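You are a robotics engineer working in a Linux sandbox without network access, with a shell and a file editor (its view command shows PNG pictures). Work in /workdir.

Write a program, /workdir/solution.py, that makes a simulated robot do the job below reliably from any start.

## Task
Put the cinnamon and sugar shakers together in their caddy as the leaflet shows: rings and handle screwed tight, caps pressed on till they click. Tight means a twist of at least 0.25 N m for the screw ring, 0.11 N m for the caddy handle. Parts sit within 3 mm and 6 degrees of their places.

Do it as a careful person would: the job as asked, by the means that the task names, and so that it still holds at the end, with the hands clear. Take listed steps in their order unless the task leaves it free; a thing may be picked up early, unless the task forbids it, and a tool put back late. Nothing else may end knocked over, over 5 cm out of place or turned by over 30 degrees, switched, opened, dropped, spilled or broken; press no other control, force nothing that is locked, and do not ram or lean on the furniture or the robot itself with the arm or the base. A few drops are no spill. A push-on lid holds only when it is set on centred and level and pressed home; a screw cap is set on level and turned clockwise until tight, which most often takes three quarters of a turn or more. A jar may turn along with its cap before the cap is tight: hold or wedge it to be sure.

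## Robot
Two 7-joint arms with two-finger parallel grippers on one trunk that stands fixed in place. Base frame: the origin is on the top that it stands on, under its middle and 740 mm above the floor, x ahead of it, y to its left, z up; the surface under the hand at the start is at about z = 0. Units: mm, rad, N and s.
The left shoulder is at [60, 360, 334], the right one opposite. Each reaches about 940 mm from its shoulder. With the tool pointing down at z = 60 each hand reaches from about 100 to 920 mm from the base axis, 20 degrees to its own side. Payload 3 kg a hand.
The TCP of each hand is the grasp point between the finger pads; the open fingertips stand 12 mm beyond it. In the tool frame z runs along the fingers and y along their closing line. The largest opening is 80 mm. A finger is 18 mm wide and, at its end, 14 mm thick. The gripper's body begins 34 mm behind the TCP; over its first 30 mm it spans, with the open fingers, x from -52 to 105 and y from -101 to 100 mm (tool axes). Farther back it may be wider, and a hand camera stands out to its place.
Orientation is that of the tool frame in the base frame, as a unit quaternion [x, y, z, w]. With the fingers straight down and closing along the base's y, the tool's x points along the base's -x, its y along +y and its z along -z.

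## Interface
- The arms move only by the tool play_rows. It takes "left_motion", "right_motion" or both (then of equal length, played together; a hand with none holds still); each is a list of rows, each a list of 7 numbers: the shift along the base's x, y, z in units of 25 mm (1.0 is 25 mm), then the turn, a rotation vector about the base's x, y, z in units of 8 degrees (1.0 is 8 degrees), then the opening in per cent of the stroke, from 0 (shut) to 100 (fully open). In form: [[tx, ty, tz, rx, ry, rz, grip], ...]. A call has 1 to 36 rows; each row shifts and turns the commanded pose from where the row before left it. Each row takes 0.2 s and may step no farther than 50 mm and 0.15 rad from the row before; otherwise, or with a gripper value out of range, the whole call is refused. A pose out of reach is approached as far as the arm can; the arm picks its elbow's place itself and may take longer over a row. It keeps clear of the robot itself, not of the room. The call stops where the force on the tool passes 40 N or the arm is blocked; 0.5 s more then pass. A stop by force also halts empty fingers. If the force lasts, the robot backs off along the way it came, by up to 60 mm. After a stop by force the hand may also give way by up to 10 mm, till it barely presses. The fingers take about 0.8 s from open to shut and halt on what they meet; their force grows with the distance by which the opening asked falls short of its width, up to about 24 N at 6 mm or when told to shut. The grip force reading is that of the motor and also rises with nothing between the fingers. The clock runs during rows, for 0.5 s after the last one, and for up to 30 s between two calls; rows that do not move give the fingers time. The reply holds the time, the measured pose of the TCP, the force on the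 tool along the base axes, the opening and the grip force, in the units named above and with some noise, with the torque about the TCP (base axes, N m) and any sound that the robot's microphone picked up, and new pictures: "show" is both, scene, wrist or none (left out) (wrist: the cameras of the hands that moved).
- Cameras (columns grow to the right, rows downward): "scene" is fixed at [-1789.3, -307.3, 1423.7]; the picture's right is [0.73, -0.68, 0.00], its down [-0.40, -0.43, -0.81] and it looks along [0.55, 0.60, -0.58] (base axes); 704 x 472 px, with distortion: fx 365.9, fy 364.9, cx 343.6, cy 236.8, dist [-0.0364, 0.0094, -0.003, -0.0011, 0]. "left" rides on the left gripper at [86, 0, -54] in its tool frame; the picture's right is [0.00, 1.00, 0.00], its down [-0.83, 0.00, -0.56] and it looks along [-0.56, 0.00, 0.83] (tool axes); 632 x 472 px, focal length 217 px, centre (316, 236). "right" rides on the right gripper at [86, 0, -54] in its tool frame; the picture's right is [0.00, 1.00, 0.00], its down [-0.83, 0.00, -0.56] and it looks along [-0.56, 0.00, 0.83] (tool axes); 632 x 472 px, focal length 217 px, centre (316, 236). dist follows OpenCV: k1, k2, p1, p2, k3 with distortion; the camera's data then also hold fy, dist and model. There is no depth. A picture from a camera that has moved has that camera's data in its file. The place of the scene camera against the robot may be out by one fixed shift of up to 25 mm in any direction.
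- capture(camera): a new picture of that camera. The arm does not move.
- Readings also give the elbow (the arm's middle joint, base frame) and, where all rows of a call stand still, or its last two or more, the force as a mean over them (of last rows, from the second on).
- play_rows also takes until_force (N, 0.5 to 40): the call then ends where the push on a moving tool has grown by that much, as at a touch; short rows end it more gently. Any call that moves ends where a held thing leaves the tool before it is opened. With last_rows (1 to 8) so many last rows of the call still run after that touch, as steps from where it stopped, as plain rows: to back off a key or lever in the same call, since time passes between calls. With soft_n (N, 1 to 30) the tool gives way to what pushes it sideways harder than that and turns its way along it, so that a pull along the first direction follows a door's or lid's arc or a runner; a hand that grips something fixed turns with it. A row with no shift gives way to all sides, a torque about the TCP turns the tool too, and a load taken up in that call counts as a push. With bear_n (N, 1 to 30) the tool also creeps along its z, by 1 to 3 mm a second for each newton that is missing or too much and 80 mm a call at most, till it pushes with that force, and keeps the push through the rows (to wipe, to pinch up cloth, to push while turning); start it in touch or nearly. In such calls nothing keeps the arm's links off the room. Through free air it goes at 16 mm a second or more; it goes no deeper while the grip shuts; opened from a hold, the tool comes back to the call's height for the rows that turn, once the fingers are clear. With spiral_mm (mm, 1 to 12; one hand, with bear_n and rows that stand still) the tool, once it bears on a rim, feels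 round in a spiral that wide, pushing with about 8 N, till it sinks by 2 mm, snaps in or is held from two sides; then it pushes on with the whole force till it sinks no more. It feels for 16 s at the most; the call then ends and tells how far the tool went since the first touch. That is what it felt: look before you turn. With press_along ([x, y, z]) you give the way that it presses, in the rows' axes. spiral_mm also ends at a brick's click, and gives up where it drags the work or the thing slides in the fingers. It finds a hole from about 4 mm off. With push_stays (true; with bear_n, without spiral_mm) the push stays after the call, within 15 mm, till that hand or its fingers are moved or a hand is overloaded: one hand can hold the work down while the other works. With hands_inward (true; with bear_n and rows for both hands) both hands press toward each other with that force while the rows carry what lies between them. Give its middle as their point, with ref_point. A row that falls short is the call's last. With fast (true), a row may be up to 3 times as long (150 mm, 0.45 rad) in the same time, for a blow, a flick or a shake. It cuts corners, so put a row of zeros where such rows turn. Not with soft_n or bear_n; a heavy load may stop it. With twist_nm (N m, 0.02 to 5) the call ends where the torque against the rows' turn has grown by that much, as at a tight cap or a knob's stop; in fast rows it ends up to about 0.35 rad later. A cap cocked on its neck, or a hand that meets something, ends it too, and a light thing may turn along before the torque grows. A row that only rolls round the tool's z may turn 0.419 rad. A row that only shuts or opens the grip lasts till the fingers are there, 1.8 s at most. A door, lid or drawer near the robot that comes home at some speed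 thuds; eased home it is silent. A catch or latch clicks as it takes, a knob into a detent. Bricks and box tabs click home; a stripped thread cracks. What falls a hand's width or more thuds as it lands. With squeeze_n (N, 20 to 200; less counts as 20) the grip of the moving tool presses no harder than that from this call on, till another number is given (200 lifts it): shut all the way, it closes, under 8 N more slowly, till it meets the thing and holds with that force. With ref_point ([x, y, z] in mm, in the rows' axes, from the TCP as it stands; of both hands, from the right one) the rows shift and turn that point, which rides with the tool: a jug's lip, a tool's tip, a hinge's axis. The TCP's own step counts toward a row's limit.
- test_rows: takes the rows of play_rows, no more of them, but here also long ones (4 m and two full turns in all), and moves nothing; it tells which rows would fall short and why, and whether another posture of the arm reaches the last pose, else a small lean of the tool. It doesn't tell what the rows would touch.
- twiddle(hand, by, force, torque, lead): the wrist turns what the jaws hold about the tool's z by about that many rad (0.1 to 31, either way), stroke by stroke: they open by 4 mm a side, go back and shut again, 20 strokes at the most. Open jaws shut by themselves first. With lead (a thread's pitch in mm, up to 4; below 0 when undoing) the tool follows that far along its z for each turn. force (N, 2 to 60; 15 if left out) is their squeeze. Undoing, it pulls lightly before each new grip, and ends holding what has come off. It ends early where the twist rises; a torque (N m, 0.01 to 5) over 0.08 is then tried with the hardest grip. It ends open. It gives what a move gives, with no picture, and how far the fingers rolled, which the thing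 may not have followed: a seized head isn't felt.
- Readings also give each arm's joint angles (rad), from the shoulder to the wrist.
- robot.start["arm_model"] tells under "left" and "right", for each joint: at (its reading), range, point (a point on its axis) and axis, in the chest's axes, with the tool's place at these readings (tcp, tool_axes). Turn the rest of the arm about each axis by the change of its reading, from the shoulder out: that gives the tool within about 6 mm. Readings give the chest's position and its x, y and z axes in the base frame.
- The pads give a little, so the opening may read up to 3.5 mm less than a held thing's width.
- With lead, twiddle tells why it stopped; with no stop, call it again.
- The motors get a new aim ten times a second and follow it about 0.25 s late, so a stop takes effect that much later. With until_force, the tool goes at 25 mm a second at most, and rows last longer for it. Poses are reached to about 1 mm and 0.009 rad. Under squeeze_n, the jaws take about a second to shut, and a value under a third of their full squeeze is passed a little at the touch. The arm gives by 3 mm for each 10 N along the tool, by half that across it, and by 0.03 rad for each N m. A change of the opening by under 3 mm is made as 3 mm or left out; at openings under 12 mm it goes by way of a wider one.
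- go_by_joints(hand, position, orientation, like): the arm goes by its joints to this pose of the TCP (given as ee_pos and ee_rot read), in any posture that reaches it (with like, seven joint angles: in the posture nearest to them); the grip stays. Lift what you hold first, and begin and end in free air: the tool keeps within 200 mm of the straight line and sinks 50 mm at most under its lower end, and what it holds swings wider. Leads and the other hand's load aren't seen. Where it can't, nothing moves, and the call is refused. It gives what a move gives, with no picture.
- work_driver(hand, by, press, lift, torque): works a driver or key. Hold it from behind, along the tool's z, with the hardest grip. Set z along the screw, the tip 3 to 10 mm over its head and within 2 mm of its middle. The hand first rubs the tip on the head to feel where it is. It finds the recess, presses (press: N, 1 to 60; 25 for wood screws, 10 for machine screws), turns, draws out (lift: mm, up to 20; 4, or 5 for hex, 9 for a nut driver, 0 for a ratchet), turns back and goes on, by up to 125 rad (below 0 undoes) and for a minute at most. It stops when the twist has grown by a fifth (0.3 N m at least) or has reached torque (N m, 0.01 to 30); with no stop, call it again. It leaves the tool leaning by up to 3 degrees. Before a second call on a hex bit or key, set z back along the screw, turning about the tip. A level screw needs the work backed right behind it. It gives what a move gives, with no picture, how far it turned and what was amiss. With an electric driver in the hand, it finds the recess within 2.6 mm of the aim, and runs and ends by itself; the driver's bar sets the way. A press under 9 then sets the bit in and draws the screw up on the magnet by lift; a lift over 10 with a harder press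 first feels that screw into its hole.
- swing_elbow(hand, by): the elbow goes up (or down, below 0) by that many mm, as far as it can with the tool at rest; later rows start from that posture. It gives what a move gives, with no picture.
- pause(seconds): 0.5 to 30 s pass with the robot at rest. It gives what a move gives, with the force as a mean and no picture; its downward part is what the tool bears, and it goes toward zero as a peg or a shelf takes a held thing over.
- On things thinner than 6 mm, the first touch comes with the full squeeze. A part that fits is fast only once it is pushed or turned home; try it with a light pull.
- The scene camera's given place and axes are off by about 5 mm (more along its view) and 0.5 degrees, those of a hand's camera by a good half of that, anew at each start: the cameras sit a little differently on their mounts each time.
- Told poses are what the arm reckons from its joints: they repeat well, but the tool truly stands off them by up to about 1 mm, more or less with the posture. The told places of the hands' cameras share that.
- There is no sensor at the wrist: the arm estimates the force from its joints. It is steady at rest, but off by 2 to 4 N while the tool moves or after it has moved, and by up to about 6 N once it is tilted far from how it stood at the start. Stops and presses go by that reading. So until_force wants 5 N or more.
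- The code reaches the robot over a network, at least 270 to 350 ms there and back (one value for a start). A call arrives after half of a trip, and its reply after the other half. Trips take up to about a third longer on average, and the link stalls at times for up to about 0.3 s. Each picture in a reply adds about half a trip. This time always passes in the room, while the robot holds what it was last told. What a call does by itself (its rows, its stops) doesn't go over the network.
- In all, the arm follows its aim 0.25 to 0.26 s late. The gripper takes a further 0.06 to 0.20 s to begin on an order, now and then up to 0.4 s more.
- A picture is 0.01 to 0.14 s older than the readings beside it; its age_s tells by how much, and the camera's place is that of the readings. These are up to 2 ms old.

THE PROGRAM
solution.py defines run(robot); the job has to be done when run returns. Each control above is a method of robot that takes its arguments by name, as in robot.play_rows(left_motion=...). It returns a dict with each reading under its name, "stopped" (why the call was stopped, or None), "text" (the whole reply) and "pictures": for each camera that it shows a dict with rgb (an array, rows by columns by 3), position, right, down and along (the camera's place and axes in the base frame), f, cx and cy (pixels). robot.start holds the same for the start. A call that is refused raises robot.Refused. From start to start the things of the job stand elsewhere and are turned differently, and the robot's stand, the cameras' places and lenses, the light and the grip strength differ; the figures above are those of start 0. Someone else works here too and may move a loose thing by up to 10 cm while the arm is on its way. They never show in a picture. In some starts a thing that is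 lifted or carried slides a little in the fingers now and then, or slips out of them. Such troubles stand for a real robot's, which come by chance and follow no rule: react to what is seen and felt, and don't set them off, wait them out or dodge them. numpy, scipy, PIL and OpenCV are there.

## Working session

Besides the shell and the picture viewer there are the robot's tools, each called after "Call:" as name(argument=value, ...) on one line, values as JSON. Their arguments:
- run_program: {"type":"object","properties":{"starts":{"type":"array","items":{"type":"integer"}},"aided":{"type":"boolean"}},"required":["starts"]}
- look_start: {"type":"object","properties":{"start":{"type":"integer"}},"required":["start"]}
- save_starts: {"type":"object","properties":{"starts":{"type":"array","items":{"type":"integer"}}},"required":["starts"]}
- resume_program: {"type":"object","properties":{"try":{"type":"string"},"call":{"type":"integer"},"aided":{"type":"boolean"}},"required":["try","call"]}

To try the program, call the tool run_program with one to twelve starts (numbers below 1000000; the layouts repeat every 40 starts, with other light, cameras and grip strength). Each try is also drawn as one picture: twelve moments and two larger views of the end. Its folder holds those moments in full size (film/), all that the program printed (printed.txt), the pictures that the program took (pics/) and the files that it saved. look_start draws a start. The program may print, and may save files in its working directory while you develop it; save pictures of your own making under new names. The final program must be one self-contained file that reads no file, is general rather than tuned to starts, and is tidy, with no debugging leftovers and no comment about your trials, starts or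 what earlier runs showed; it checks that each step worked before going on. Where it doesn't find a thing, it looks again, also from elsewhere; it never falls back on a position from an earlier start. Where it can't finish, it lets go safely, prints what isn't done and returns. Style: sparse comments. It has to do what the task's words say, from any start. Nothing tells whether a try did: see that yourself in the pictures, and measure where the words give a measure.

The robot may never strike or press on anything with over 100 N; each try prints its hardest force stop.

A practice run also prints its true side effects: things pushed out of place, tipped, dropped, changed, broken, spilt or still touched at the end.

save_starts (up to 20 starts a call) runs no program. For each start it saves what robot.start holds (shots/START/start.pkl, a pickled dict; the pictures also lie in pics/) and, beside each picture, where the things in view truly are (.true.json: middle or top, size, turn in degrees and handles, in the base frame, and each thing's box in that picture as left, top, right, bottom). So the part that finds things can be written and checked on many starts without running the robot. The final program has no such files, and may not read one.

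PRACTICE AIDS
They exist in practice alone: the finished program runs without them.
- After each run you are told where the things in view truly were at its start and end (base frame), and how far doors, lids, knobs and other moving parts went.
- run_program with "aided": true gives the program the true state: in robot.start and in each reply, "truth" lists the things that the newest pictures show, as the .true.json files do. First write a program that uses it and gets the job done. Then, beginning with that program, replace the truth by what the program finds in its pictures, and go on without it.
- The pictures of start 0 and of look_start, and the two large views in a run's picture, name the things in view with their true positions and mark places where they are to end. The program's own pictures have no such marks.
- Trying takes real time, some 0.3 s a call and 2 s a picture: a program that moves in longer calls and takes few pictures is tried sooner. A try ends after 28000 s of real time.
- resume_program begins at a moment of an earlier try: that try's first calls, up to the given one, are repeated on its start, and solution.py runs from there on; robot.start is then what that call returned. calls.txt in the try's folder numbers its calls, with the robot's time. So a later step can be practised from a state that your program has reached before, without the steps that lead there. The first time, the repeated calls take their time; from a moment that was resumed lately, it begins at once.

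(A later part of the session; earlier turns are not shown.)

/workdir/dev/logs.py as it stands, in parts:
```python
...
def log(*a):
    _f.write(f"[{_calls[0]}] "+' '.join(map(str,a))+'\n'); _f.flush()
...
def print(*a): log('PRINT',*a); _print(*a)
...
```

```bash
cd /workdir && cat src/e_look.py src/c_hand.py
```

```text
# ---------------------------------------------------------------- looking about

PARTS = {JAR: ("cinnamon shaker", "sugar shaker"), SIEVE: ("gold sieve", "silver sieve"),
         RING: ("first ring", "second ring"), CAP: ("brown cap", "white cap")}
NAMES = {CADDY: ("caddy",), HOLDER: ("holder",), **PARTS}
SCANS = (((110, 340, 570), (-350, -120)), ((230, 460, 720), (-560, -240, 0)))
CAMERA = np.array([86., 0., -54.])


class Looker:
    """Keeps the picture of the room up to date."""

    def __init__(self, robot):
        readings = dict(robot.start)
        self.hands = [Hand(robot, side, readings) for side in ("left", "right")]
        self.room = Room()
        self.things = self.room.things
        self.planner = Planner(self.room, self.hands)
        self.lost, self.unsure = [], set()

    def withdraw(self, hand, other=None):
        """Raise the empty hand to where it may go by its joints."""
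        if hand.pose[2] < headroom(hand.pose) - 10:
            top = self.planner.ascent(Stance(hand, hand.pose, hand.q), hand.pose, other=other)
            hand.move(raised(hand, hand.pose, 400)[0] if top is None else top)

    def jump(self, hand, pose, q):
        """Go by the joints from one high place to another, if need be from higher still; False if there is no way."""
        for height in (0, 520):
            if hand.pose[2] < height - 10:
                hand.move(raised(hand, hand.pose, height)[0])
            if any(all(hand.by_joints(*leg) for leg in way) for way in self.planner.hops(hand, pose, q)):
                return True
        return False

    def park(self, hand):
        rest = self.planner.parked[hand]
        if norm(hand.pose[:3] - rest.pose[:3]) > 20:
            self.withdraw(hand)
            self.jump(hand, rest.pose, rest.q)

    def take_stance(self, stance, pose, opening, skip=(), other=None):
        """Bring the empty hand to the pose, from which it can go on to the stance."""
        hand = stance.hand
        top = self.planner.ascent(stance, pose, skip, other)
        if top is None:
            top = self.planner.thorough().ascent(stance, pose, skip, other)
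        if top is None:
            return False
        if other is None:
            self.park(self.planner.other(hand))
        self.withdraw(hand)
        q, _ = hand.arm.solve(top[None], stance.guess(top[None]))
        hand.grip = opening
        if not (self.jump(hand, top, q[0]) and hand.can_follow(pose, stance.pose)):
            return False
        hand.travel(pose)
        return True

    def scan(self, lines):
        """Views of the table from high above, along lines at these y for the left and the right hand."""
        views = []
        for hand, ys in zip(self.hands, lines):
            poses = []
            for count, y in enumerate(ys):
                for x, z, tilt in ((390, 380, 24), (230, 350, 34))[::-1 if count % 2 else 1]:
                    pose = np.array([x, y, z, 0, rad(tilt)])
                    poses.append(moved(pose, -axes(pose) @ CAMERA))
            self.park(self.planner.other(hand))
            self.withdraw(hand)
            top = moved(poses[0], 50 * UP)
            if self.jump(hand, top, hand.arm.solve(top[None])[0][0]):
                for pose in poses:
                    hand.move(pose, step=48)
                    views.append(hand.look())
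        return views

    def pirouette(self, hand, middle):
        """Views all round from one place, which show how the camera sits on its mount."""
        side = np.sign(hand.arm.base[1])
        for x, z in ((320, 200), (280, 200), (360, 200), (280, 290)):
            point = np.array([x, side * min(side * middle + 60, 60), z])
            poses = np.array([[*point, hand.arm.bearing(point) + side * turn, 0] for turn in (1.5, 0, -1.5, -3)])
            stance = Stance(hand, poses[0], hand.arm.solve(poses[:1])[0][0])
            if self.planner.is_clear(stance, poses, 80., 10) and self.take_stance(stance, poses[0], 80.):
                return [hand.look() for pose in poses if not hand.move(pose, turn=.145)]
        return []

    def overlook(self, point, yaws=None):
        """A view from above the point, if a hand can get there."""
        for height in (205, 280):
            stances = [stance for hand in self.hands for stance in self.planner.stances(
                hand, np.r_[point[:2], height], [0], 80., step=rad(30), yaws=yaws)]
            for stance in sorted(stances, key=lambda s: s.cost + abs(s.q[6]))[:3]:
                if self.take_stance(stance, stance.pose, 80.):
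                    return [stance.hand.look()]
        return []

    def survey(self):
        """Find and name all the things, and chart what else stands on the table."""
        for hand in self.hands:
            hand.travel(np.r_[hand.pose[:2], max(380, hand.pose[2]), hand.pose[3:]])
        kinds = [kind for kind, names in NAMES.items() for _ in names]
        views = self.scan(SCANS[0])
        found = identify(views, kinds)
        if not found:
            raise Trouble("the parts are not to be seen")
        self.room.wall = find_wall(views) - 15
        log("wall", self.room.wall)
        for foot, yaw in find_leaflets(bare_table(views, with_handle(found))):
            self.room.add_leaflet(foot, yaw)
        for hand in self.hands[::-1]:
            views += self.pirouette(hand, np.mean([thing.pos[1] for thing in found]))
        calibrate(views, self.hands, with_handle(found))
        found = identify(views, kinds)
        calibrate(views, self.hands, with_handle(found))
        tints = {thing: warmth(views, thing, found) for thing in found}
        for lines in SCANS[::-1]:
            missing = list((Counter(kinds) - Counter(thing.kind for thing in tints)).elements())
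            if missing:
                more = self.scan(lines)
                tints.update({thing: warmth(more, thing, tints) for thing in identify(more, missing, tints)})
                views += more
        for kind, names in NAMES.items():
            alike = sorted((thing for thing in tints if thing.kind is kind), key=tints.get, reverse=True)
            if len(alike) < len(names):
                raise Trouble(f"the {' or the '.join(names)} is not to be seen")
            for thing, name in zip(alike, names):
                thing.name = name
        self.things.update({thing.name: thing for thing in with_handle(tints)})
        self.room.mark_clutter(bare_table(views, self.things.values()))
        self.read_labels(views)

    def read_labels(self, views):
        """Turn the caddy's x toward the sugar's well."""
        caddy = self.things["caddy"]
        evidence = label_side(views, caddy, self.things.values())
        for yaw in caddy.yaw + rad([90, -90, 55, -55, 125, -125]):
            if abs(evidence) < .7:
                evidence += label_side(self.overlook(caddy.pos - 120 * heading(yaw), yaw + rad([0, -25, 25])),
                                       caddy, self.things.values())
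        log("labels", evidence)
        if abs(evidence) < .2:
            raise Trouble("the caddy's labels are not to be seen")
        caddy.yaw += np.pi * (evidence < 0)

    def group(self, thing):
        """The thing and all that rests on it."""
        return [thing] + [other for other in self.things.values() if other.rests_on(thing)]

    def pin(self, view, thing):
        """Put the thing's place right by the view; False if it is not there."""
        for part in self.group(thing)[1:] if thing.kind is CADDY else ():
            place = round((part.pos - thing.pos) @ heading(thing.yaw) / WELL_OFFSET)
            part.pos = thing.pos + place * WELL_OFFSET * heading(thing.yaw) + part.pos * UP
        if not pinpoint(view, self.group(thing), self.things.values(), 15. if thing.kind.block else 9.):
            return False
        for part in self.planner.tower(thing):
            part.pos = np.r_[thing.pos[:2], part.pos[2]]
        return True

    def follow(self, view, thing, around=None, fallen=False):
        """Search the view for a thing that has gone elsewhere on the table."""
        group = self.group(thing)
        if thing.kind is CADDY and len(group) > 1:
            return pinpoint(view, group, self.things.values(), 110.)
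        around = thing.middle if around is None else around
        match = seek(view, thing, self.room, around, thing.kind.rests if fallen else ())
        if match and thing.kind.block:
            mover(group)([*(match.pos - thing.pos)[:2], wrap(2 * (match.yaw - thing.yaw)) / 2])
        elif match:
            thing.pos, thing.yaw, thing.pitch = match.pos, match.yaw, match.pitch
        return match is not None

    def glimpse(self, view, thing, around=None):
        """Search the view for a thing that may have fallen; the next look at it has to settle how it lies."""
        found = self.follow(view, thing, around, fallen=True)
        if found:
            self.unsure.add(thing)
        return found

    def regain(self, view, thing, around=None):
        """Search the view for a thing that has gone elsewhere together with what it rests on."""
        return self.follow(view, thing.base, around) and self.pin(view, thing)

    def review(self, view, but):
        """Follow the other things that the view shows to have been moved."""
        for thing in self.things.values():
            if thing.on is None and thing is not but and norm(thing.pos - view.position) < 400:
                score, count = likeness(view, thing, self.things.values())
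                if count > 55 and score < .3:
                    log("doubt", thing.name, round(score, 2), count)
                    self.follow(view, thing)

    def spot(self, hand, thing):
        """Look at the thing and put its place right; False if it is not where it was."""
        view = hand.look()
        if thing in self.unsure:
            self.unsure.remove(thing)
            self.follow(view, thing, fallen=True)
        there = self.pin(view, thing)
        if not (there or (self.regain(view, thing) if thing.on else self.glimpse(view, thing))):
            self.lost.append(thing)
        self.review(view, thing.base)
        return there

    def inspect(self, hand, under):
        """Look at the part in hand and at its seat; False if the view shows that the seat is not there."""
        view = hand.look()
        measure_load(view, hand)
        hidden = sum(len(view.trace(thing, self.things.values())[0]) for thing in self.group(under)) < 30
        return hidden or self.pin(view, under) or self.regain(view, under)

    def search_views(self, point):
        """Views from above the point, from round about, then of the whole table, each with the point it shows best."""
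        for shift in (0, *circle(130, 0, 4)):
            yield from ((view, point + shift) for view in self.overlook(point + shift))
        for lines in SCANS:
            yield from ((view, view.position * [1, 1, 0]) for view in self.scan(lines))

    def find_lost(self):
        """Look for what has gone missing: in its seat, if it has one, and on the table."""
        while self.lost:
            thing = self.lost.pop()
            under = thing.on
            for view, around in self.search_views(thing.middle):
                if under and (self.pin(view, thing) or self.regain(view, thing, around)):
                    break
                thing.on = None
                if (len(self.group(thing)) == 1 or not under) and self.glimpse(view, thing, around):
                    break
                thing.on = under
            else:
                raise Trouble(f"the {thing.name} is not to be found")


# ---------------------------------------------------------------- moving a hand

class Hand:
    """One arm and its gripper. Rows are relative, so the commanded pose is kept track of here."""

    def __init__(self, robot, side, readings):
        self.robot, self.side, self.readings = robot, side, readings
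        self.arm = Arm(readings, side)
        self.mount = np.zeros(6)
        self.grip = 80.
        self.load = None
        self.heard_click = False
        self.barred = []
        self.take_bearings()

    def read(self, what):
        return np.array(self.readings[f"{self.side}_{what}"], float)

    @property
    def q(self):
        return self.read("joint angles")

    @property
    def tcp(self):
        return self.read("ee_pos")

    @property
    def opening(self):
        return float(self.read("opening"))

    @property
    def tool(self):
        return Rotation.from_quat(self.read("ee_rot")).as_matrix()

    def take_bearings(self):
        """Take the pose from the readings; the wrist's joint tells how far round the yaw has gone."""
        self.pose = np.r_[self.tcp, self.arm.bearing(self.tcp) - self.arm.sense * self.q[6], 0]
        self.settle(1)

    def settle(self, share):
        """Draw the commanded pose toward the measured one."""
        if share == 1:
            self.aim = self.tool
        else:
            off = Rotation.from_matrix(self.tool @ self.aim.T).as_rotvec()
            self.aim = Rotation.from_rotvec(share * off).as_matrix() @ self.aim
        across = self.aim[:, 1]
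        yaw = self.pose[3] + wrap(np.arctan2(-across[0], across[1]) - self.pose[3])
        tilt = np.arctan2(-self.aim[:, 2] @ heading(yaw), -self.aim[2, 2])
        self.pose = np.r_[self.pose[:3] + share * (self.tcp - self.pose[:3]), yaw, tilt]

    def rows(self, poses):
        shifts = np.diff(np.vstack([self.pose[:3], poses[:, :3]]), axis=0)
        tools = np.concatenate([self.aim[None], axes(poses)])
        turns = Rotation.from_matrix(tools[1:] @ tools[:-1].swapaxes(1, 2)).as_rotvec()
        return np.c_[shifts / 25, turns / rad(8), np.full(len(poses), self.grip / .8)].tolist()

    def call(self, control, **arguments):
        try:
            reply = control(**arguments)
        except self.robot.Refused as refusal:
            raise Trouble(refusal) from None
        self.readings.update(reply)
        return reply

    def play(self, rows, **options):
        reply = self.call(self.robot.play_rows, **{f"{self.side}_motion": rows}, **options)
        self.heard_click |= any(line.startswith("heard") and ("snap" in line or "click" in line)
                                for line in reply["text"].splitlines())
        return reply

    def still(self, count, **options):
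        return self.play([[0] * 6 + [self.grip / .8]] * count, **options)

    def move(self, *goals, step=40., turn=.12, free=True, **options):
        """Go through the goals; returns why the robot stopped short, or None."""
        poses = spaced([self.pose, *goals], step, turn)
        for part in np.array_split(poses, -(-len(poses) // 36)):
            stopped = self.play(self.rows(part), **options)["stopped"]
            if stopped:
                self.pose = part[norm((part - np.r_[self.tcp, 0, 0])[:, :3], axis=1).argmin()].copy()
                self.settle(1)
                if "outside" in stopped and not free:
                    raise Trouble(stopped)
                return stopped
            self.pose, self.aim = part[-1].copy(), axes(part[-1])
            if free:
                self.settle(.3 if norm(self.tcp - self.pose[:3]) < 2.5 else 1)
        return None

    def travel(self, *goals, **options):
        """A move through free air, which must arrive."""
        stopped = self.move(*goals, **options)
        if stopped or norm(self.tcp - goals[-1][:3]) > 15:
            raise Trouble(f"the {self.side} hand did not arrive: {stopped or 'out of reach'}")

    def can_follow(self, *goals):
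        rows = self.rows(spaced([self.pose, *goals], 150., .8))
        try:
            return "fall short" not in self.robot.test_rows(**{f"{self.side}_motion": rows})["text"]
        except self.robot.Refused:
            return False

    def by_joints(self, pose, q):
        """False if the hand does not get there; a goal short of which it was once stopped is not tried again."""
        if any(norm(pose[:3] - goal) < 50 for goal in self.barred):
            return False
        try:
            reply = self.call(self.robot.go_by_joints, hand=self.side, position=pose[:3].tolist(), like=q.tolist(),
                              orientation=Rotation.from_matrix(axes(pose)).as_quat().tolist())
        except Trouble:
            return False
        self.pose = pose.copy()
        self.settle(1)
        if reply["stopped"]:
            self.barred.append(pose[:3])
            self.rise_and_level()
        return not reply["stopped"]

    def rise_and_level(self):
        """Bring the jaws' line back to level after a stop that left it aslant."""
        roll = Rotation.from_matrix(axes(self.pose) @ self.aim.T).as_rotvec()
        self.play([[0, 0, .2, *roll / 16 / rad(8), self.grip / .8]] * 16)
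        self.take_bearings()

    def jaws(self, opening):
        self.grip = float(np.clip(opening, 0, 80))
        self.still(1)
        return self.opening

    def twiddle(self, **options):
        reply = self.call(self.robot.twiddle, hand=self.side, **options)
        self.take_bearings()
        log("twiddle", self.tcp, self.q, self.opening, [l for l in reply["text"].splitlines() if not l.startswith(("left_", "right_", "chest", "head", "time"))])
        return reply["stopped"]

    def look(self):
        return View(self.call(self.robot.capture, camera=self.side)["pictures"][self.side], self)
```

```bash
cd /workdir && cat src/d_plan.py
```

```text
# ---------------------------------------------------------------- planning

YAW_STEP = rad(15)
MIDDLE = np.array([380., 0., 0.])
FINGER_POINTS = finger_points(0).size // 3
HOLD_HEIGHT, TURN_HEIGHT = 60., 96.
RIGHTING_TILTS = rad([0, -12, -22, -26, -28, 45, 48, 55])


def backed(pose, distance):
    """The pose drawn back along the fingers."""
    return moved(pose, -np.asarray(distance, float)[..., None] * axes(pose)[..., 2])


def raised(hand, pose, height):
    """Places at that height to go up to: toward easy reach, straight up, off the other arm, back along the fingers."""
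    rise = max(0., height - pose[2])
    out = (pose[:3] - hand.arm.base) * [1, 1, 0]
    wrist = norm((out - 150 * axes(pose)[:, 2])[:2])
    easier = out / norm(out) * np.clip(np.clip(wrist, 360, 640) - wrist, -rise, rise)
    off = (pose[:3] - hand.arm.base * [1, -1, 1]) * [1, 1, 0]
    shifts = [easier, 0, off / norm(off) * min(rise, 150), heading(pose[3]) * rise * np.tan(np.clip(pose[4], -.8, .8))]
    return [moved(pose, rise * UP + shift) for shift in shifts]


def headroom(pose):
    """The height from which a hand at that tilt may go by its joints."""
    return 335 + 45 * abs(pose[4])


def jaw_widths(part):
    """The opening of the jaws on the part and round it; an upturned sieve offers only its flange."""
    return (48., 65.) if part.kind is SIEVE and part.pitch > rad(150) else (part.kind.width, part.kind.opening)


@dataclass
class Load:
    """A part in the jaws: its foot and its axis in the tool's frame, and how it and the tool stood at the grip."""
    part: Thing
    foot: np.ndarray
    axis: np.ndarray
    origin: Thing
    taken: np.ndarray

    @classmethod
    def of(cls, part, pose):
        centred = axes(pose) * [1, 0, 1]
        return cls(part, (part.pos - pose[:3]) @ centred, part.axis @ centred, copy(part), pose.copy())

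    def pose(self, foot, yaw, tilt):
        """The tool's pose at that yaw and tilt which puts the part's foot there."""
        pose = np.r_[foot, yaw, tilt]
        return moved(pose, -axes(pose) @ self.foot)

    def landed(self, pose):
        """The part as it comes to rest on the table, if it is let go with the tool at that pose."""
        x, y, z = axes(pose) @ self.axis
        yaw = np.arctan2(y, x) if self.origin.pitch else self.origin.yaw + pose[3] - self.taken[3]
        foot = pose[:3] + axes(pose) @ self.foot
        return replace(self.part, pos=foot, yaw=yaw, pitch=np.arctan2(np.hypot(x, y), z)).settled()

    def points(self):
        """Points on the part's skin in the tool's frame, and as many where it would be had it slid down."""
        skin = self.origin.outline()
        return np.vstack([skin, skin - self.part.kind.sag * UP]) @ axes(self.taken) + self.foot


@dataclass
class Stance:
    hand: Hand
    pose: np.ndarray
    q: np.ndarray
    cost: float = 0.

    def guess(self, poses):
        """Joint angles near to those for other poses."""
        arm, q = self.hand.arm, np.tile(self.q, (len(poses), 1))
        swing = arm.bearing(poses) - arm.bearing(self.pose)
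        q[:, 0] += arm.sense * swing
        q[:, 6] += arm.sense * (swing - poses[:, 3] + self.pose[3])
        return q

    def gap(self, points):
        """Distance of each point from this arm and its open hand."""
        local = (points - self.pose[:3]) @ axes(self.pose)
        gap = ball_gap(points, self.hand.arm.balls(self.q[None])[0], Arm.RADII)
        fingers = [[[-9, -52, -8], [9, 52, 12]], [[-9, -66, -34], [9, 66, -8]]]
        for low, high in np.concatenate([HAND_BOXES, fingers]):
            gap = np.minimum(gap, norm(np.maximum(0, np.maximum(low - local, local - high)), axis=-1))
        return gap


class Planner:
    def __init__(self, room, hands):
        self.room, self.hands = room, hands
        self.margin, self.short, self.step, self.tilts = 6., 0., YAW_STEP, rad([0, 15, 30, 45])
        self.parked = {}
        for hand in hands:
            side = np.sign(hand.arm.base[1])
            pose = np.array([430, 772 * side, 420, rad(48) * side, 0])
            self.parked[hand] = Stance(hand, pose, hand.arm.solve(pose[None])[0][0])

    def thorough(self, step=rad(5)):
        """A planner that searches more finely and goes closer to things."""
        planner = copy(self)
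        planner.margin, planner.short, planner.step = 2.5, 5., step
        planner.tilts = rad([0, 8, -12, 15, -22, 22, 30, 38, 45, 60, 75])
        return planner

    def other(self, hand):
        return self.hands[hand is self.hands[0]]

    @staticmethod
    def gap_to_arm(hand, poses, q, opening, other):
        links = other.gap(hand.arm.balls(q)) - Arm.RADII
        return np.minimum(other.gap(placed(hand_points(opening), poses)).min(1), links.min(1))

    @staticmethod
    def gap_to_table(points):
        """The fingers may all but touch the table."""
        return points[..., 2] + np.where(np.arange(points.shape[-2]) < FINGER_POINTS, 14, -2)

    def gap_to_shoulders(self, hand, points):
        """Distance from the space round the arms' bases that the robot keeps a hand out of."""
        bases = [(*h.arm.base[:2], 0, 0, 0, 94, 122, 0) for h in self.hands]
        base = self.other(hand).arm.base
        shoulder = base + np.array([[0, 0, 170], [0, 0, 330], [5, 8, 450], [65, -58, 342]]) * [1, np.sign(base[1]), 1]
        return np.minimum(prism_gap(points, bases), ball_gap(points, shoulder, np.array([92, 110, 112, 90])))

    def clearance(self, hand, poses, q, opening, skip=(), other=None):
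        points, balls = placed(hand_points(opening), poses), hand.arm.balls(q)
        lower = balls[:, Arm.LOWER]
        links = np.min([self.room.gap(lower), self.gap_to_shoulders(hand, lower), lower[..., 2]], 0)
        gaps = [self.room.gap(points, skip), self.gap_to_shoulders(hand, points), self.gap_to_table(points),
                links - Arm.RADII[Arm.LOWER], ball_gap(points, balls[:, Arm.UPPER], Arm.RADII[Arm.UPPER])]
        room = np.hstack(gaps).min(1)
        return np.minimum(room, self.gap_to_arm(hand, poses, q, opening, other)) if other else room

    def stances(self, hand, point, tilts, opening, skip=(), step=None, yaws=None, short=0., from_above=False):
        """The ways in which the hand can come to the point, or to a place that much short of it."""
        arm, bearing = hand.arm, hand.arm.bearing(point)
        wrist = np.arange(rad(-225), rad(135), step or self.step) if yaws is None else \
            wrap(arm.sense * (bearing - yaws) + rad(45)) - rad(45)
        poses = np.array([[*point, bearing - arm.sense * w, tilt] for tilt in tilts for w in wrist])
        poses[:, :3] += short * heading(poses[:, 3])
        points = placed(hand_points(opening)[::3], poses)
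        poses = poses[np.minimum(self.room.gap(points, skip), points[..., 2] + 14).min(1) > self.margin]
        if not len(poses):
            return []
        q, ok = arm.solve(poses)
        poses, q = poses[ok], q[ok]
        if not len(q):
            return []
        away = moved(poses, 70 * UP) if from_above else backed(poses, 70.)
        q_away, ok = arm.solve(away, q, steps=14)
        room = np.minimum(self.clearance(hand, poses, q, opening, skip),
                          self.clearance(hand, away, q_away, opening, skip))
        slack = np.minimum(q - arm.low, arm.high - q)
        cost = (np.maximum(0, 18 - room) ** 2 / 30 + 8 * np.maximum(0, .5 - slack).sum(1)
                + 2 * np.maximum(0, 1.2 - slack[:, 6]) + 6 * np.maximum(0, 1.2 - q[:, 3])
                + np.abs(q[:, 2]) + .5 * np.abs(q[:, 4]))
        found = [Stance(hand, *row) for row in zip(poses, q, cost)]
        return [s for s, good in zip(found, ok & (room > self.margin)) if good]

    def is_clear(self, stance, goals, opening, margin=0., skip=(), other=None, load=None):
        """Whether the arm, in a posture like the stance's, can pass the goals; the margin holds between the ends."""
        hand, poses = stance.hand, np.vstack([goals[0], spaced(goals, 22., .2)])
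        q, ok = hand.arm.solve(poses, stance.guess(poses), steps=25)
        if not ok.all():
            return False
        room = self.clearance(hand, poses, q, opening, skip, other)
        if load is not None:
            room = np.minimum(room, self.room.gap(placed(load, poses), skip).min(1))
        from_ends = np.minimum(*[norm(poses[:, :3] - end[:3], axis=1) for end in (goals[0], goals[-1])])
        return (room > np.maximum(self.margin / 2, np.minimum(margin, from_ends / 9))).all()

    def ascent(self, stance, pose, skip=(), other=None):
        """A free place high over the pose, from which the arm may go by its joints."""
        for share in (1, .3) if pose[4] else (1,):
            for top in raised(stance.hand, pose * [1, 1, 1, 1, share], headroom(pose)):
                if self.is_clear(stance, [pose, top], 72., self.margin, skip, other):
                    return top
        return None

    def hops(self, hand, pose, q):
        """Clear ways to the pose by the joints, as poses with their joint angles, the most direct first."""
        arm = hand.arm
        for shares, height in [([], 0), *product(([.5], [0, .5], [0, .5, 1]), (400, 520))]:
            start, end = np.array([[arm.bearing(hand.pose), hand.q[6]], [arm.bearing(pose), q[6]]])
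            vias = [np.r_[arm.base + 390 * heading(bearing) + height * UP, bearing - arm.sense * wrist, 0]
                    for bearing, wrist in start + np.outer(shares, end - start)]
            angles = [hand.q, *(arm.solve(via[None])[0][0] for via in vias), q]
            path = np.vstack([np.linspace(*leg, 12) for leg in zip(angles, angles[1:])])
            tcp, tool, _, _ = arm.forward(path)
            gaps = np.minimum(self.room.gap(hand_points(80.)[::2] @ tool.swapaxes(1, 2) + tcp[:, None]).min(1),
                              (self.room.gap(arm.balls(path)) - Arm.RADII)[:, Arm.LOWER].min(1))
            if gaps.min() > min(35, gaps[0] - 4, gaps[-1] - 4) and (shares or abs(end - start)[0] < rad(75)):
                yield zip([*vias, pose], angles[1:])

    def skims(self, start, goal, part, load):
        """Ways from start to goal that rise only as far as things in the way demand, the lowest first."""
        body = np.vstack([load, hand_points(part.kind.width)[::2]])
        count = int(np.clip(max(norm((goal - start)[:3]) / 25, norm((goal - start)[3:]) / .2), 4, 28))
        shares, lifts = np.linspace(0, 1, count), np.arange(0, 240, 12.)
        across = heading(np.arctan2(*(goal - start)[1::-1]) + np.pi / 2)
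        ways = []
        for bulge in (0, 45, -45, 100, -100):
            way = moved(np.linspace(start, goal, count), np.outer(bulge * np.sin(np.pi * shares), across))
            way[:, 2] = min(start[2], goal[2])
            points = placed(body, way)[:, None] + lifts[:, None, None] * UP
            from_ends = np.minimum(*[norm((way - end)[:, :2], axis=1) for end in (start, goal)])
            blocked = (np.minimum(self.room.gap(points, [part]), points[..., 2]).min(2)
                       < np.clip(from_ends / 8, self.margin / 2 + 2, 15)[:, None])
            floor = way[:, 2] + np.where(blocked, lifts + 12, 0).max(1)
            floor[[0, -1]] = np.maximum(floor[[0, -1]], [start[2], goal[2]])
            apart = norm(way[:, None, :2] - way[:, :2], axis=-1)
            way[:, 2] = (floor - 1.2 * np.maximum(0, apart - 1.2 * np.diag(apart, 1).mean())).max(1)
            drop = placed(load, way)[..., 2].min(1)
            ways.append(((drop + 15 + part.kind.sag).mean() * (np.diag(apart, 1).sum() + 1), way))
        return [way for _, way in sorted(ways, key=first_item)]

    @staticmethod
    def arcs(hand, start, goal):
        """Ways from start to goal round the arm's base, ever higher."""
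        arm = hand.arm
        for height in np.arange(start[2] + 20, 380, 40):
            for first, last in zip(raised(hand, start, height), raised(hand, goal, height)):
                way = np.linspace(first, last, 9)
                reach = np.linspace(*[norm((pose[:3] - arm.base)[:2]) for pose in (first, last)], 9)
                way[:, :2] = (arm.base + reach[:, None]
                              * heading(np.linspace(arm.bearing(first), arm.bearing(last), 9)))[:, :2]
                way[1:, 2] = np.maximum(first[2], last[2] - np.maximum(0, norm((way - last)[1:, :2], axis=1) - 90))
                yield way

    def carry(self, take, start, goal, end, load):
        """The lowest free way from start to goal with the load in hand; it goes on to the end."""
        part, points = load.part, load.points()
        for way in chain(self.skims(start, goal, part, points), self.arcs(take.hand, start, goal)):
            if self.is_clear(take, [start, *way, goal, end], part.kind.width, 12, [part], load=points):
                return [start, *way, goal]
        return None

    def route(self, take, put, part, goal):
        """The way from one stance to a place near the other, from which the camera sees both part and seat."""
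        load = Load.of(part, take.pose)
        skin = np.split(load.points(), 2)[0]
        if not goal.on and self.room.gap(placed(skin, put.pose), [part]).min() < 8:
            return None
        height = part.kind.entry + 30 if goal.on else part.lift
        for rise, back in ((0, 40), (0, 0), (25, 40), (75, 40), (75, 0))[3 * (part.kind is HANDLE):]:
            above = moved(put.pose, (height + rise) * UP)
            hover = moved(above, back * bool(goal.on) * heading(put.pose[3]))
            if self.is_clear(put, [hover, above], part.kind.width, 8, [part], load=load.points()):
                return self.carry(take, moved(take.pose, part.lift * UP), hover, above, load)
        return None

    def can_right(self, part):
        """Whether a hand can come to a fallen part and stand it up on the spot."""
        return any(self.ascent(take, backed(take.pose, 70.)) is not None
                   for _, take, _ in islice(self.transfers(part, part.righted(part.middle)), 4))

    def tower(self, thing):
        """The thing and the round parts under it."""
        return [t for t in self.room.things.values() if t.kind.stack and (t is thing or thing.rests_on(t))]

    @staticmethod
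    def grip_point(part, tilt):
        """Where the jaws take the part: on its axis, with the pads clear of the table, a flange or a knob."""
        kind, tips = part.kind, 2 + 12 * np.cos(tilt) + 9 * abs(np.sin(tilt))
        height = max(kind.grip, tips + 7.5 * (kind is SIEVE)) + 4 * (kind is JAR and tilt > rad(20))
        height -= 3.5 * (kind is HANDLE) * (1 if part.lying else min(1, abs(tilt) / rad(40)))
        point = part.pos + part.axis * (min(22, kind.height) if part.pitch > rad(150) else height)
        return np.r_[point[:2], max(point[2], tips)]

    def takes(self, hand, part, tilt, way_round):
        """Stances that grip the part, across it if it is long or lies on its side."""
        point, yaws, short = self.grip_point(part, tilt), None, self.short * np.sign(tilt)
        if part.kind is CADDY:
            yaws, short = part.yaw + rad([90, 270]), 0.
        elif part.lying:
            point, yaws, short = point + self.short * UP, part.yaw + rad([90 + 90 * way_round]), 0.
        return self.stances(hand, point, [tilt], jaw_widths(part)[1], [part, *self.tower(part)], yaws=yaws, short=short)

    def puts(self, take, part, goal, way_round, yaw):
        """Stances that set the part down as the goal shows it, once it is taken so; with a yaw, lying that way."""
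        tilt = take.pose[4] + way_round * (part.pitch - goal.pitch)
        short, _, z, _, _ = Load.of(part, take.pose).pose(goal.pos * UP, 0., tilt)
        yaws = None if yaw is None else yaw + rad([90 + 90 * way_round])
        return self.stances(take.hand, np.r_[goal.pos[:2], z], [tilt], jaw_widths(part)[1],
                            [part, *(self.tower(goal.on) if goal.on else ())], short=short,
                            yaws=goal.yaw + rad([90, 270]) if part.kind is CADDY else yaws)

    def transfers(self, part, goal, yaw=None):
        """Pairs of stances that take the part and set it down at the goal, the better ones of each sort first."""
        waiting, tilts = [], self.tilts if part.pitch == goal.pitch else RIGHTING_TILTS
        for tilt in tilts:
            for hand, way_round in product(self.hands, (1, -1) if part.pitch else (1,)):
                takes = self.takes(hand, part, tilt, way_round)
                puts = takes and self.puts(takes[0], part, goal, way_round, yaw)
                pairs = []
                for take in takes:
                    options = [(take.cost + put.cost + 9 * abs(tilt) + .5 * abs(put.q[6] - take.q[6]), take, put)
                               for put in puts if part.kind is not CADDY
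                               or abs(np.sin(put.pose[3] - take.pose[3] - goal.yaw + part.yaw)) < .1]
                    pairs += sorted(options, key=first_item)[:1]
                pairs.sort(key=first_item)
                waiting += [(cost + rank, take, put) for rank, (cost, take, put) in enumerate(pairs[:6])]
            waiting.sort(key=first_item)
            while waiting and (tilt == tilts[-1] or waiting[0][0] < 9 * abs(tilt) + 3):
                yield waiting.pop(0)

    def useful_transfers(self, part, goal):
        """The best transfers after which the part stands, or lies so that it can be stood up."""
        landed, others = goal.settled(), self.without([part])
        if landed.lying:
            for yaw in rad(np.arange(0, 360, 30)) if any(self.transfers(part, goal)) else ():
                if others.can_right(replace(goal, yaw=yaw).settled()):
                    yield from islice(self.transfers(part, goal, yaw), 4)
        elif not landed.pitch or others.can_right(landed):
            yield from islice(self.transfers(part, goal), 16)

    def escapes(self, part):
        """Shifts by which the part can slide on the table, those that end where it is easy to take first."""
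        rest, skin = self.without([part]), part.pos + part.outline()
        least, options = min(1., rest.room.gap(skin).min() - 1), []
        for turn, length in product(range(0, 360, 90 if part.lying else 30), (30, 65)):
            shift = length * heading(part.yaw + rad(turn))
            if rest.room.gap(skin + np.linspace(0, shift, 6)[:, None]).min() > least:
                there = replace(part, pos=part.pos + shift)
                easy = any(rest.takes(hand, there, tilt, way_round)
                           for tilt, hand, way_round in product(rad([0, 30]), self.hands, (1, -1)))
                options.append((norm(there.middle - MIDDLE) - 2 * rest.room.gap(there.middle) - 500 * easy, shift))
        return [shift for _, shift in sorted(options, key=first_item)]

    def nips(self, hand, part, opening):
        """Stances that only just get hold of a standing part."""
        if part.kind is CADDY:
            walls = np.mgrid[-1:2:2, -1:2:2, 1:2].reshape(3, -1).T * [WELL_OFFSET, 32, CADDY.grip]
            return [stance for wall in part.pos + walls @ part.frame.T for stance in self.stances(
                hand, wall, rad([0, 15]), opening, [part], yaws=part.yaw + rad([0, 180]))]
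        return [replace(stance, cost=stance.cost + 2 * short) for short in (10, 14, 18) for tilt in rad([30, 45, 60])
                for stance in self.stances(hand, self.grip_point(part, tilt), [tilt], opening, [part], short=short)]

    def pushes(self, hand, part, shift):
        """Stances with the shut fingertips behind a fallen part."""
        ahead, skin = shift / norm(shift), part.pos + part.outline()
        back = (part.middle + ahead * ((skin - part.middle) @ ahead).min()) * [1, 1, 0]
        for share, off in product((.1, .45, .7), (14, 22)):
            point = back - off * ahead + (12 + share * skin[:, 2].max()) * UP
            yield from self.stances(hand, point, rad([0, 20, -20, 40, 55]), 0., step=rad(20))

    def drags(self, part):
        """Ways to slide a part out of a tight corner: a stance, the pose to go on to, and the opening to come with."""
        opening = 0. if part.lying else 30. if part.kind is CADDY else jaw_widths(part)[1]
        nips = [stance for hand in self.hands for stance in self.nips(hand, part, opening)] if opening else []
        for shift in self.escapes(part)[:8]:
            stances = nips if opening else [stance for hand in self.hands for stance in self.pushes(hand, part, shift)]
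            for stance in sorted(stances, key=lambda s: s.cost + s.pose[2] / 10)[::3][:6]:
                end = moved(stance.pose, shift * (1 + 8 * part.lying / norm(shift)) + UP)
                if self.is_clear(stance, [stance.pose, end, backed(end, 70.)], opening, skip=[part]):
                    yield stance, end, opening

    @staticmethod
    def windows(stances, count, step=YAW_STEP):
        """Runs of so many neighbouring stances, each listed clockwise."""
        stances = sorted(stances, key=lambda s: -s.pose[3])
        runs = [stances[i:i + count] for i in range(len(stances) - count + 1)]
        return [run for run in runs if run[0].pose[3] - run[-1].pose[3] < (count - .5) * step]

    def sweeps(self, ring, tower):
        """Runs of upright stances for turning the ring, the wide and easy ones first."""
        runs = []
        for hand in self.hands:
            stances = self.stances(hand, np.r_[ring.pos[:2], RING.seat + 12], [0], RING.opening, tower)
            runs += [run for count in (5, 7, 9, 11, 13) for run in self.windows(stances, count)]
        runs.sort(key=lambda run: max(s.cost for s in run) + 30 / len(run))
        while runs:
            if self.ascent(runs[0][0], backed(runs[0][0].pose, 70.)) is not None:
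                yield runs[0]
            runs = [run for run in runs if run[0] is not runs[0][0]]

    def duets(self, jar, skip):
        """A stance that holds the jar from the side with a run of stances that turn its ring, best first."""
        found, foot, step = [], jar.pos * [1, 1, 0], YAW_STEP / 2
        for holder in self.hands:
            turner = self.other(holder)
            holds = self.stances(holder, foot + UP * HOLD_HEIGHT, rad([83, 76, 68]), 72., skip, step,
                                 short=6., from_above=True)
            turns = holds and self.stances(turner, foot + UP * TURN_HEIGHT, rad([-45, -35, -27, 45, 60]), 68.,
                                           skip, step)
            for hold in sorted(holds, key=lambda s: s.cost)[:30]:
                facing = [s for s in turns if np.sign(s.pose[4]) * np.cos(s.pose[3] - hold.pose[3]) < -.7]
                if len(facing) < 3:
                    continue
                gaps = self.gap_to_arm(turner, np.array([s.pose for s in facing]), np.array([s.q for s in facing]),
                                       68., hold)
                free = [Stance(turner, s.pose, s.q, s.cost + max(0, 13 - gap) ** 2 / 12)
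                        for s, gap in zip(facing, gaps) if gap > 5]
                runs = [run for tilt in {s.pose[4] for s in free}
                        for run in self.windows([s for s in free if s.pose[4] == tilt], 3, step)]
                if runs:
                    run = min(runs, key=lambda run: max(s.cost for s in run))
                    found.append((hold.cost + max(s.cost for s in run), hold, run))
        for cost, hold, run in sorted(found, key=first_item):
            if (self.ascent(hold, moved(hold.pose, 70 * UP)) is not None
                    and self.ascent(run[0], backed(run[0].pose, 70.), skip, hold) is not None):
                yield cost, hold, run

    def imagine(self, things):
        planner = copy(self)
        planner.room = copy(self.room)
        planner.room.things = {t.name: t for t in things}
        return planner

    def without(self, things):
        return self.imagine(t for t in self.room.things.values() if t not in things)

    def loose(self):
        return [t for t in self.room.things.values() if t.kind.stack and t.kind is not HANDLE and t.on is None]

    def in_way(self, points, but=None):
        return [t for t in self.loose() if t is not but and prism_gap(points, t.prisms()).min() < self.margin + 3]

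    def station_cost(self, caddy):
        """How hard both rings would be to tighten with the caddy standing so."""
        things = [caddy] + [t for t in self.room.things.values() if t.kind in (HANDLE, HOLDER)]
        towers = []
        for side in (-1, 1):
            well = caddy.pos + side * WELL_OFFSET * heading(caddy.yaw)
            towers.append([Thing(f"{side} {n}", kind, well + UP * foot)
                           for n, (kind, foot) in enumerate(((JAR, JAR.seat), (SIEVE, SIEVE.seat), (RING, RING_HOME)))])
        planner, worst = self.imagine(things + towers[0] + towers[1]), 0.
        for tower in towers:
            duets = list(islice(planner.duets(tower[0], tower), 2))
            if len(duets) < 2 or not any(planner.sweeps(tower[2], tower)):
                return np.inf
            worst = max(worst, duets[1][0])
        return worst

    def stations(self, caddy):
        """Places for the caddy that leave both hands room, with the parts that lie in the way."""
        loose = self.loose()
        firm = self.without([caddy, *loose])
        handle = self.room.things["handle"].pos
        trials, ranks = [], []
        for x, y, yaw in np.mgrid[260:430:20, -340:350:20, 0:180:20].reshape(3, -1).T:
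            trial = Thing("caddy", CADDY, np.array([x, y, 0.]), rad(yaw))
            rim = trial.pos + trial.outline()
            if firm.room.gap(rim).min() < 25:
                continue
            gaps = prism_gap(np.array([t.pos for t in loose]), trial.prisms())
            in_way = [t for t, gap in zip(loose, gaps) if gap < (58 if t.kind is JAR else 44)]
            trials.append((trial, in_way))
            ranks.append(5 * len(in_way) + max(0, 340 - x) / 20 + abs(y) / 90 + 2 * abs(np.cos(trial.yaw))
                         + max(0, 260 - norm(trial.pos - handle)) / 20
                         + max(0, 90 - prism_gap(rim, self.room.leaflets).min()) / 25)
        ranks, found = np.array(ranks), []
        places = np.array([[*t.pos[:2], 60 * np.cos(2 * t.yaw), 60 * np.sin(2 * t.yaw)] for t, _ in trials])
        for count in range(70):
            best = ranks.argmin()
            trial, in_way = trials[best]
            cost = self.station_cost(trial) + 3 * len(in_way) + max(0, abs(trial.pos[1]) - 120) / 25
            ranks += np.maximum(0, 1 - norm(places - places[best], axis=1) / 70) * (3 if cost > 30 else 1)
            ranks[best] = np.inf
            if np.isfinite(cost):
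                found.append((cost, trial, in_way))
            if found and min(f[0] for f in found) < 7 + count / 5:
                break
        return [f[1:] for f in sorted(found, key=first_item)]

    def free_spots(self, part, avoid):
        """Places on the table where the part can be set aside, away from the points to avoid."""
        feet = np.mgrid[150:520:15., -450:560:15., 0:1].reshape(3, -1).T
        radius = norm((part.pos + part.outline() - part.middle)[:, :2], axis=1).max()
        gap = self.room.gap(feet + UP, [part])
        if len(avoid):
            gap = np.minimum(gap, ball_gap(feet, avoid * [1, 1, 0], 10.))
        easy = np.abs([norm(feet - hand.arm.base, axis=1) - 520 for hand in self.hands])
        rank = (np.maximum(0, 75 - gap + radius) + np.maximum(0, easy - 170).sum(0) / 8
                + np.maximum(0, 150 - self.room.gap(feet + 140 * UP, [part])) / 6 + norm(feet - part.pos, axis=1) / 30)
        rank[gap < radius + 14] = np.inf
        spots = []
        while len(spots) < 8 and np.isfinite(rank.min()):
            spots.append(feet[rank.argmin()])
            rank[norm(feet - spots[-1], axis=1) < 50] = np.inf
        return spots
```

```bash
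cd /workdir && grep -n "def measure_load" -A32 src/b_eye.py; grep -n "def likeness" -A22 src/b_eye.py; cat dev/logs.py; cat dev/lg.sh
```

```text
223:def measure_load(view, hand):
224-    """Correct by the view how far the part has slid in the jaws."""
225-    load, part = hand.load, hand.load.part
226-    foot = load.foot
227-
228-    def place(values):
229-        load.foot = foot + values[0] * np.cross((0, 1, 0), load.axis) + values[1] * load.axis
230-        part.pos = hand.tcp + hand.tool @ load.foot
231-
232-    def score(values):
233-        place(values)
234-        return likeness(view, part, [])[0] - .08 * abs(values[0]) - min(.1, .02 * abs(values[1]))
235-
236-    trials = np.mgrid[-1:1.1:.5, -part.kind.sag - 9:1.1:.5].reshape(2, -1).T
237-    values = adjust([view], [part], [], place, max(trials, key=score), np.array([.3, .5]))
238-    log("load", part.name, round(likeness(view, part, [])[0], 2), values)
239-    if likeness(view, part, [])[0] < SURE:
240-        place(np.zeros(2))
241-
242-
243-def hoop(radius):
244-    """What the edge field of a circle looks like on the chart."""
245-    x, y = np.mgrid[-16:17, -16:17] * Room.CELL
246-    band = np.maximum(0, 1 - np.abs(np.hypot(x, y) - radius) / Room.CELL)
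247-    return np.float32(doubled(heading(np.arctan2(x, y))) * band[..., None] / band.sum())
248-
249-
250-def votes(views, circles, window=np.s_[:, :]):
251-    """For each place on the table, how well the views show these circles (radius, z) over it."""
252-    total, weight = 0., 1e-3
253-    for view in views:
254-        for radius, z in circles:
255-            points = Room.CHART[window] + z * UP
151:def likeness(view, thing, others):
152-    """How well the view bears the thing out, and on how many points."""
153-    points, normals = view.trace(thing, others)
154-    if len(points) < 8:
155-        return 0., 0
156-    world = thing.pos + points @ thing.frame.T
157-    target, worth = view.match(world, normals, 1.5)
158-    return np.mean(worth * np.exp(-((view.project(world) * normals).sum(1) - target) ** 2 / 2)), len(points)
159-
160-
161-def appraise(views, things, others):
162-    """The mean likeness in the views that show them, with a doubt against things seen only a little."""
163-    total, weight = 0., 10.
164-    for view in views:
165-        for thing in things:
166-            score, count = likeness(view, thing, others)
167-            share = count / (norm(view.position - thing.pos) / 300) ** 2
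168-            total, weight = total + score * share, weight + share
169-    return total / weight
170-
171-
172-def nearest(views, point, count):
173-    """The closest views that show the point."""


import pickle, time, traceback
PICS=[]; _f=open('log.txt','w'); _calls=[0]; _J=[]
np.set_printoptions(precision=2,suppress=True,linewidth=200)
def log(*a):
    _f.write(f"[{_calls[0]}] "+' '.join(map(str,a))+'\n'); _f.flush()
_print=print
def print(*a): log('PRINT',*a); _print(*a)
class _Spy:
    def __init__(s,r): s.r=r; s.start=r.start; s.Refused=r.Refused
    def __getattr__(s,n):
        def f(**k):
            _calls[0]+=1
            try: r=getattr(s.r,n)(**k)
            except s.r.Refused as e: _calls[0]-=1; log('REFUSED',n,e); raise
            ex=[l for l in r['text'].splitlines() if l.startswith('heard')]
            if n=='go_by_joints' and 0: log('JOINTS',k['hand'],np.round(k['position']))
            if n=='test_rows' and 'fall short' in r['text']: log('TEST',r['text'][:300])
            if n!='test_rows' and (r.get('stopped') or ex):
                h='left' if 'left_motion' in k or k.get('hand')=='left' else 'right'
                log('  ',n,h,r.get(h+'_ee_pos'),r.get(h+'_wrist_force'),(r.get('stopped') or '')[:110],ex)
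            if k.get('spiral_mm'): log('SPIRAL',[l for l in r['text'].splitlines() if not l.startswith(("left_","right_","chest","head","time"))])
            if n=='capture':
                h=k['camera']; hd=next(x for x in _J[0].hands if x.side==h)
                fr=[f.name for f in traceback.extract_stack()]; nm=next(('survey' if n in('scan','pirouette') and 'survey' in fr else n for n in fr[::-1] if n in('scan','pirouette','overlook','spot','inspect')),'')
                pc=r['pictures'][h]
                PICS.append(dict(name=nm,call=_calls[0],hand=h,pic=dict(pc,rgb=None,jpg=cv2.imencode('.jpg',pc['rgb'],[1,97,cv2.IMWRITE_JPEG_SAMPLING_FACTOR,cv2.IMWRITE_JPEG_SAMPLING_FACTOR_444])[1]),pose=(hd.tcp,hd.tool),opening=hd.opening,q=hd.q,truth=r.get('truth'),
                    load=hd.load and (hd.load.part.name,hd.load.foot.copy(),hd.load.axis.copy()),things={t.name:(t.pos.copy(),t.yaw,t.on and t.on.name,t.pitch) for t in _J[0].things.values()}))
            return r
        return f
def _trace(cls,name):
    g=getattr(cls,name)
    def f(self,*a,**k):
        d=lambda x: x.name if isinstance(x,Thing) else f'{x.hand.side}:{x.pose[:3].round()} y{np.degrees(x.pose[3]):.0f} t{np.degrees(x.pose[4]):.0f}' if isinstance(x,Stance) else str(x) if isinstance(x,np.ndarray) and x.size==3 else ''
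        log(name.upper(),*[d(x) for x in a],*[d(x) for x in k.values()]); return g(self,*a,**k)
    setattr(cls,name,f)
for _n in('drag_out','put_back','overlook','follow','bring','clear_for','slip_over_stud','grasp','deliver','run_down','tighten','press','screw_handle','take_stance','recover'): _trace(Job,_n)
_K={'shaker caddy':CADDY,'handle holder':HOLDER,'caddy handle':HANDLE}
_seen=set()
def _compare(job,truth,force=None):
    for t in truth or []:
        k=_K.get(t['name']) or {'shaker':JAR,'sieve':SIEVE,'ring':RING,'cap':CAP}.get(t['name'].split()[-1])
        if not k: continue
        f=np.array([*t['centre'][:2],t['foot_top_z'][0]],float)
        c=[x for x in job.things.values() if x.kind is k and (k in(RING,CADDY,HOLDER,HANDLE) or x.name==t['name'])]
        if not c: continue
        x=min(c,key=lambda x:norm(x.pos-f)); e=x.pos-f; dy=np.degrees(wrap(x.yaw-rad(t['yaw']))) if k is CADDY else 0
        bad=norm(e[:2])>3.5 or abs(e[2])>2.5 or t['tilt']>3 or abs(dy)>3
        key=(x.name,tuple(f),tuple(x.pos.round()))
        if x is force or (bad and key not in _seen): _seen.add(key); log('OFF' if bad else 'true',x.name,f,'err',e.round(1),'tilt',t['tilt'],'dyaw',round(dy))
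def _after(name):
    g=getattr(Looker,name)
    def f(self,*a):
        r=g(self,*a)
        if name=='survey':
            for p in PICS: _compare(self,p['truth'])
            log('mounts',[h.mount*[1,1,1,57,57,57] for h in self.hands],'leaflets',np.array(self.room.leaflets)[:,:3].round(2).tolist())
        else:
            PICS[-1]['name']+=' '+(a[0].load.part.name if name=='inspect' else a[1].name); _compare(self,PICS[-1]['truth'],a[0].load.part if name=='inspect' else a[1])
        return r
    setattr(Looker,name,f)
for _n in('survey','spot','inspect'): _after(_n)
_init=Job.__init__
def _i(self,r): _J.append(self); _init(self,r)
Job.__init__=_i
_run=run
def run(robot):
    t=time.process_time()
    try: _run(_Spy(robot))
    except Exception: log(traceback.format_exc()); _print(traceback.format_exc()[-700:])
    finally:
        J=_J[0]; pickle.dump(dict(wall=J.room.wall,leaflets=J.room.leaflets,sheets=J.room.sheets,clutter=np.float32(J.room.clutter),mounts=[h.mount for h in J.hands]),open('room.pkl','wb'))
        pickle.dump(PICS,open('log.pkl','wb')); log('cpu',time.process_time()-t,'MB',__import__('resource').getrusage(0).ru_maxrss//1024)
#!/bin/bash
# lg.sh RUN from to : compact log
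awk -v a=${2:-0} -v b=${3:-9999} '{n=substr($1,2)+0} n>=a && n<=b' /workdir/runs/$1/log.txt | sed -e 's/stopped in row \([0-9]*\) ([a-z]* hand): the /r\1 /' -e 's/; the commanded.*\[/ [/' -e 's/force on the tool changed by as much as was asked/touch/' -e 's/  */ /g' | cut -c1-${4:-170}
```

```bash
cd /workdir && ls runs | tail -8 && python3 - <<'E'
import glob,re
for f in sorted(glob.glob('runs/06[5-8]*/log.txt')):
    seq=None; out=[]
    for l in open(f):
        if ' TIGHTEN' in l: seq=[]; out.append(seq)
        elif re.search(r'\] (BRING|PRESS|SCREW)',l) and seq: seq=None
        elif seq is not None and '] released' in l:
            v=[float(x) for x in re.findall(r'-?\d+\.\d*',l.split('released')[1])]
            seq.append('%d/%d'%(round(v[0]*100),round(v[1]*100)) if max(v)>.15 else '.')
    print(f.split('/')[1][-4:],' | '.join(' '.join(s) for s in out))
E
```

```text
068_start304
068_start305
068_start306
068_start307
068_start308
068_start310
068_start311
069_start249
t271 . . . 45/50 | 49/59
t272 58/57 | 43/55
t273 42/45 | 39/37 41/50
t275 60/47 | 58/63
t309 65/55 | 61/48
t349 57/58 | 44/27 49/60
t274 74/55 | 75/76
t276 29/23 57/36 | 55/47
t277 42/72 | 57/43
t278 17/12 67/60 | 46/50
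t279 83/72 | 64/61
t280 53/55 | 65/65
t281 33/39 63/49 | 68/63
t282 53/56 | 51/65
t283 31/43 67/59 | 52/42
t284 46/49 | 63/42
t285 65/76 | 60/62
t286 43/50 | 68/77
t287 41/77 | 69/53
t288 64/62 | 66/49
t289 60/68 | 46/73
t290 48/51 | 41/39
t291 38/40 | 33/36 59/49
t292 40/60 | 82/75
t293 48/51 | 38/37 33/49
t294 66/56 | 48/46
t295 47/55 | 22/29 52/47
t296 80/70 | 36/52
t297 50/72 | 59/62
t298 35/57 | 61/55
t299 77/68 | 1/48 64/42
t300 37/53 | 40/42
t301 47/54 | 35/42
t302 51/32 52/59 | 50/58
t303 16/34 48/49 | 42/38
t304 63/29 74/48 | 47/42
t305 43/62 | 46/59
t306 49/71 | 44/48
t307 36/51 | 40/51
t308 22/27 . . . 21/20 32/34 37/29 | 54/60
t310 44/57 | 24/13 8/20 23/13 . . 33/36 21/22 40/53
t311 45/50 | 66/59
```

```bash
cd /workdir && grep -n "TIGHTEN\|stroke\|\] turn\|\] more\|released" runs/068_start310/log.txt | sed -e 's/  */ /g' | cut -c1-90 | head -90
```

```text
140:[207] stroke 180.0 [ 0.15 -0.23 0. ]
141:[211] stroke 180.0 [ 0.1 -0.16 0.14]
142:[215] stroke 180.0 [-0.07 -0.07 0.01]
143:[219] stroke 180.0 [ 0.42 -0.06 0.15]
163:[255] stroke 90.0 [-0.25 0.1 0.07]
164:[259] stroke 90.0 [-0.09 0.13 0.08]
165:[263] stroke 90.0 [0.2 0.06 0.19]
166:[267] stroke 90.0 [-0.12 0.03 0.19]
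167:[271] stroke 90.0 [-0.15 0.09 0.06]
168:[275] stroke 90.0 [ 0.07 -0.03 0.11]
169:[279] stroke 90.0 [0.13 0.16 0.02]
170:[283] stroke 90.0 [-0.03 0. 0.17]
173:[287] TIGHTEN first ring
177:[304] turn 3.4 [-0.14 -0.08] True
178:[305] more [0.19 0.22]
179:[306] more [0.35 0.4 ]
180:[307] more [0.4 0.48]
181:[308] more [0.47 0.53]
182:[309] released [0.44 0.57]
183:[315] TIGHTEN second ring
186:[329] turn 15.0 [0.23 0.31] False
187:[330] released [0.24 0.13]
188:[333] turn 15.0 [0.12 0.29] False
189:[334] released [0.08 0.2 ]
191:[337] turn 4.3 [-0.28 -0.26] True
192:[338] more [0.19 0.19]
193:[339] more [0.36 0.4 ]
194:[340] more [0.33 0.39]
195:[341] more [0.36 0.38]
196:[342] more [0.13 0.09]
197:[343] released [0.23 0.13]
198:[346] turn 15.0 [0.22 0.09] False
199:[347] released [ 0.03 -0.03]
200:[350] turn 15.0 [-0.17 -0.03] False
201:[351] released [0.11 0.1 ]
203:[354] turn 0.8 [-0.29 -0.18] True
204:[355] more [0.12 0.22]
205:[356] more [0.31 0.46]
206:[357] more [0.36 0.48]
207:[358] more [0.34 0.45]
208:[359] more [0.22 0.34]
209:[360] released [0.33 0.36]
210:[363] turn 15.0 [0.29 0.47] False
211:[364] released [0.21 0.22]
213:[367] turn 0.9 [ 0.08 -0.04] True
214:[368] more [0.29 0.21]
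215:[369] more [0.51 0.54]
216:[370] released [0.4 0.53]
296:[480] twiddle [319. 0.3 158.3] [ 0.58 0.01 0.37 2.58 -0.01 0.56 1.67] 43.9 ['fingers r
298:[481] twiddle [319.2 0.1 157.4] [ 0.49 0.01 0.45 2.59 -0.01 0.53 -1.97] 43.0 ['fingers
299:[485] more 0.17999999999999997 [ 0.3 -5.7 11.8]
300:[486] more 0.11999999999999997 [ 0.9 -6.2 14. ]
301:[487] more 0.12999999999999998 [ 1.1 -3. 12.4]
302:[488] more 0.12999999999999998 [ 1.2 -2.3 11.7]
303:[489] more 0.22 [ 1.5 -2. 8.1]
304:[490] released 0.36
305:[494] more 0.26 [-3.6 -1.3 13.1]
306:[495] more 0.27 [-2. -1.7 10.6]
307:[496] more 0.23 [-1.8 0.9 8.6]
308:[497] more -0.03 [-1.2 -2. 10. ]
309:[498] more 0.4 [-0.1 0.9 7.4]
310:[499] released 0.47
```

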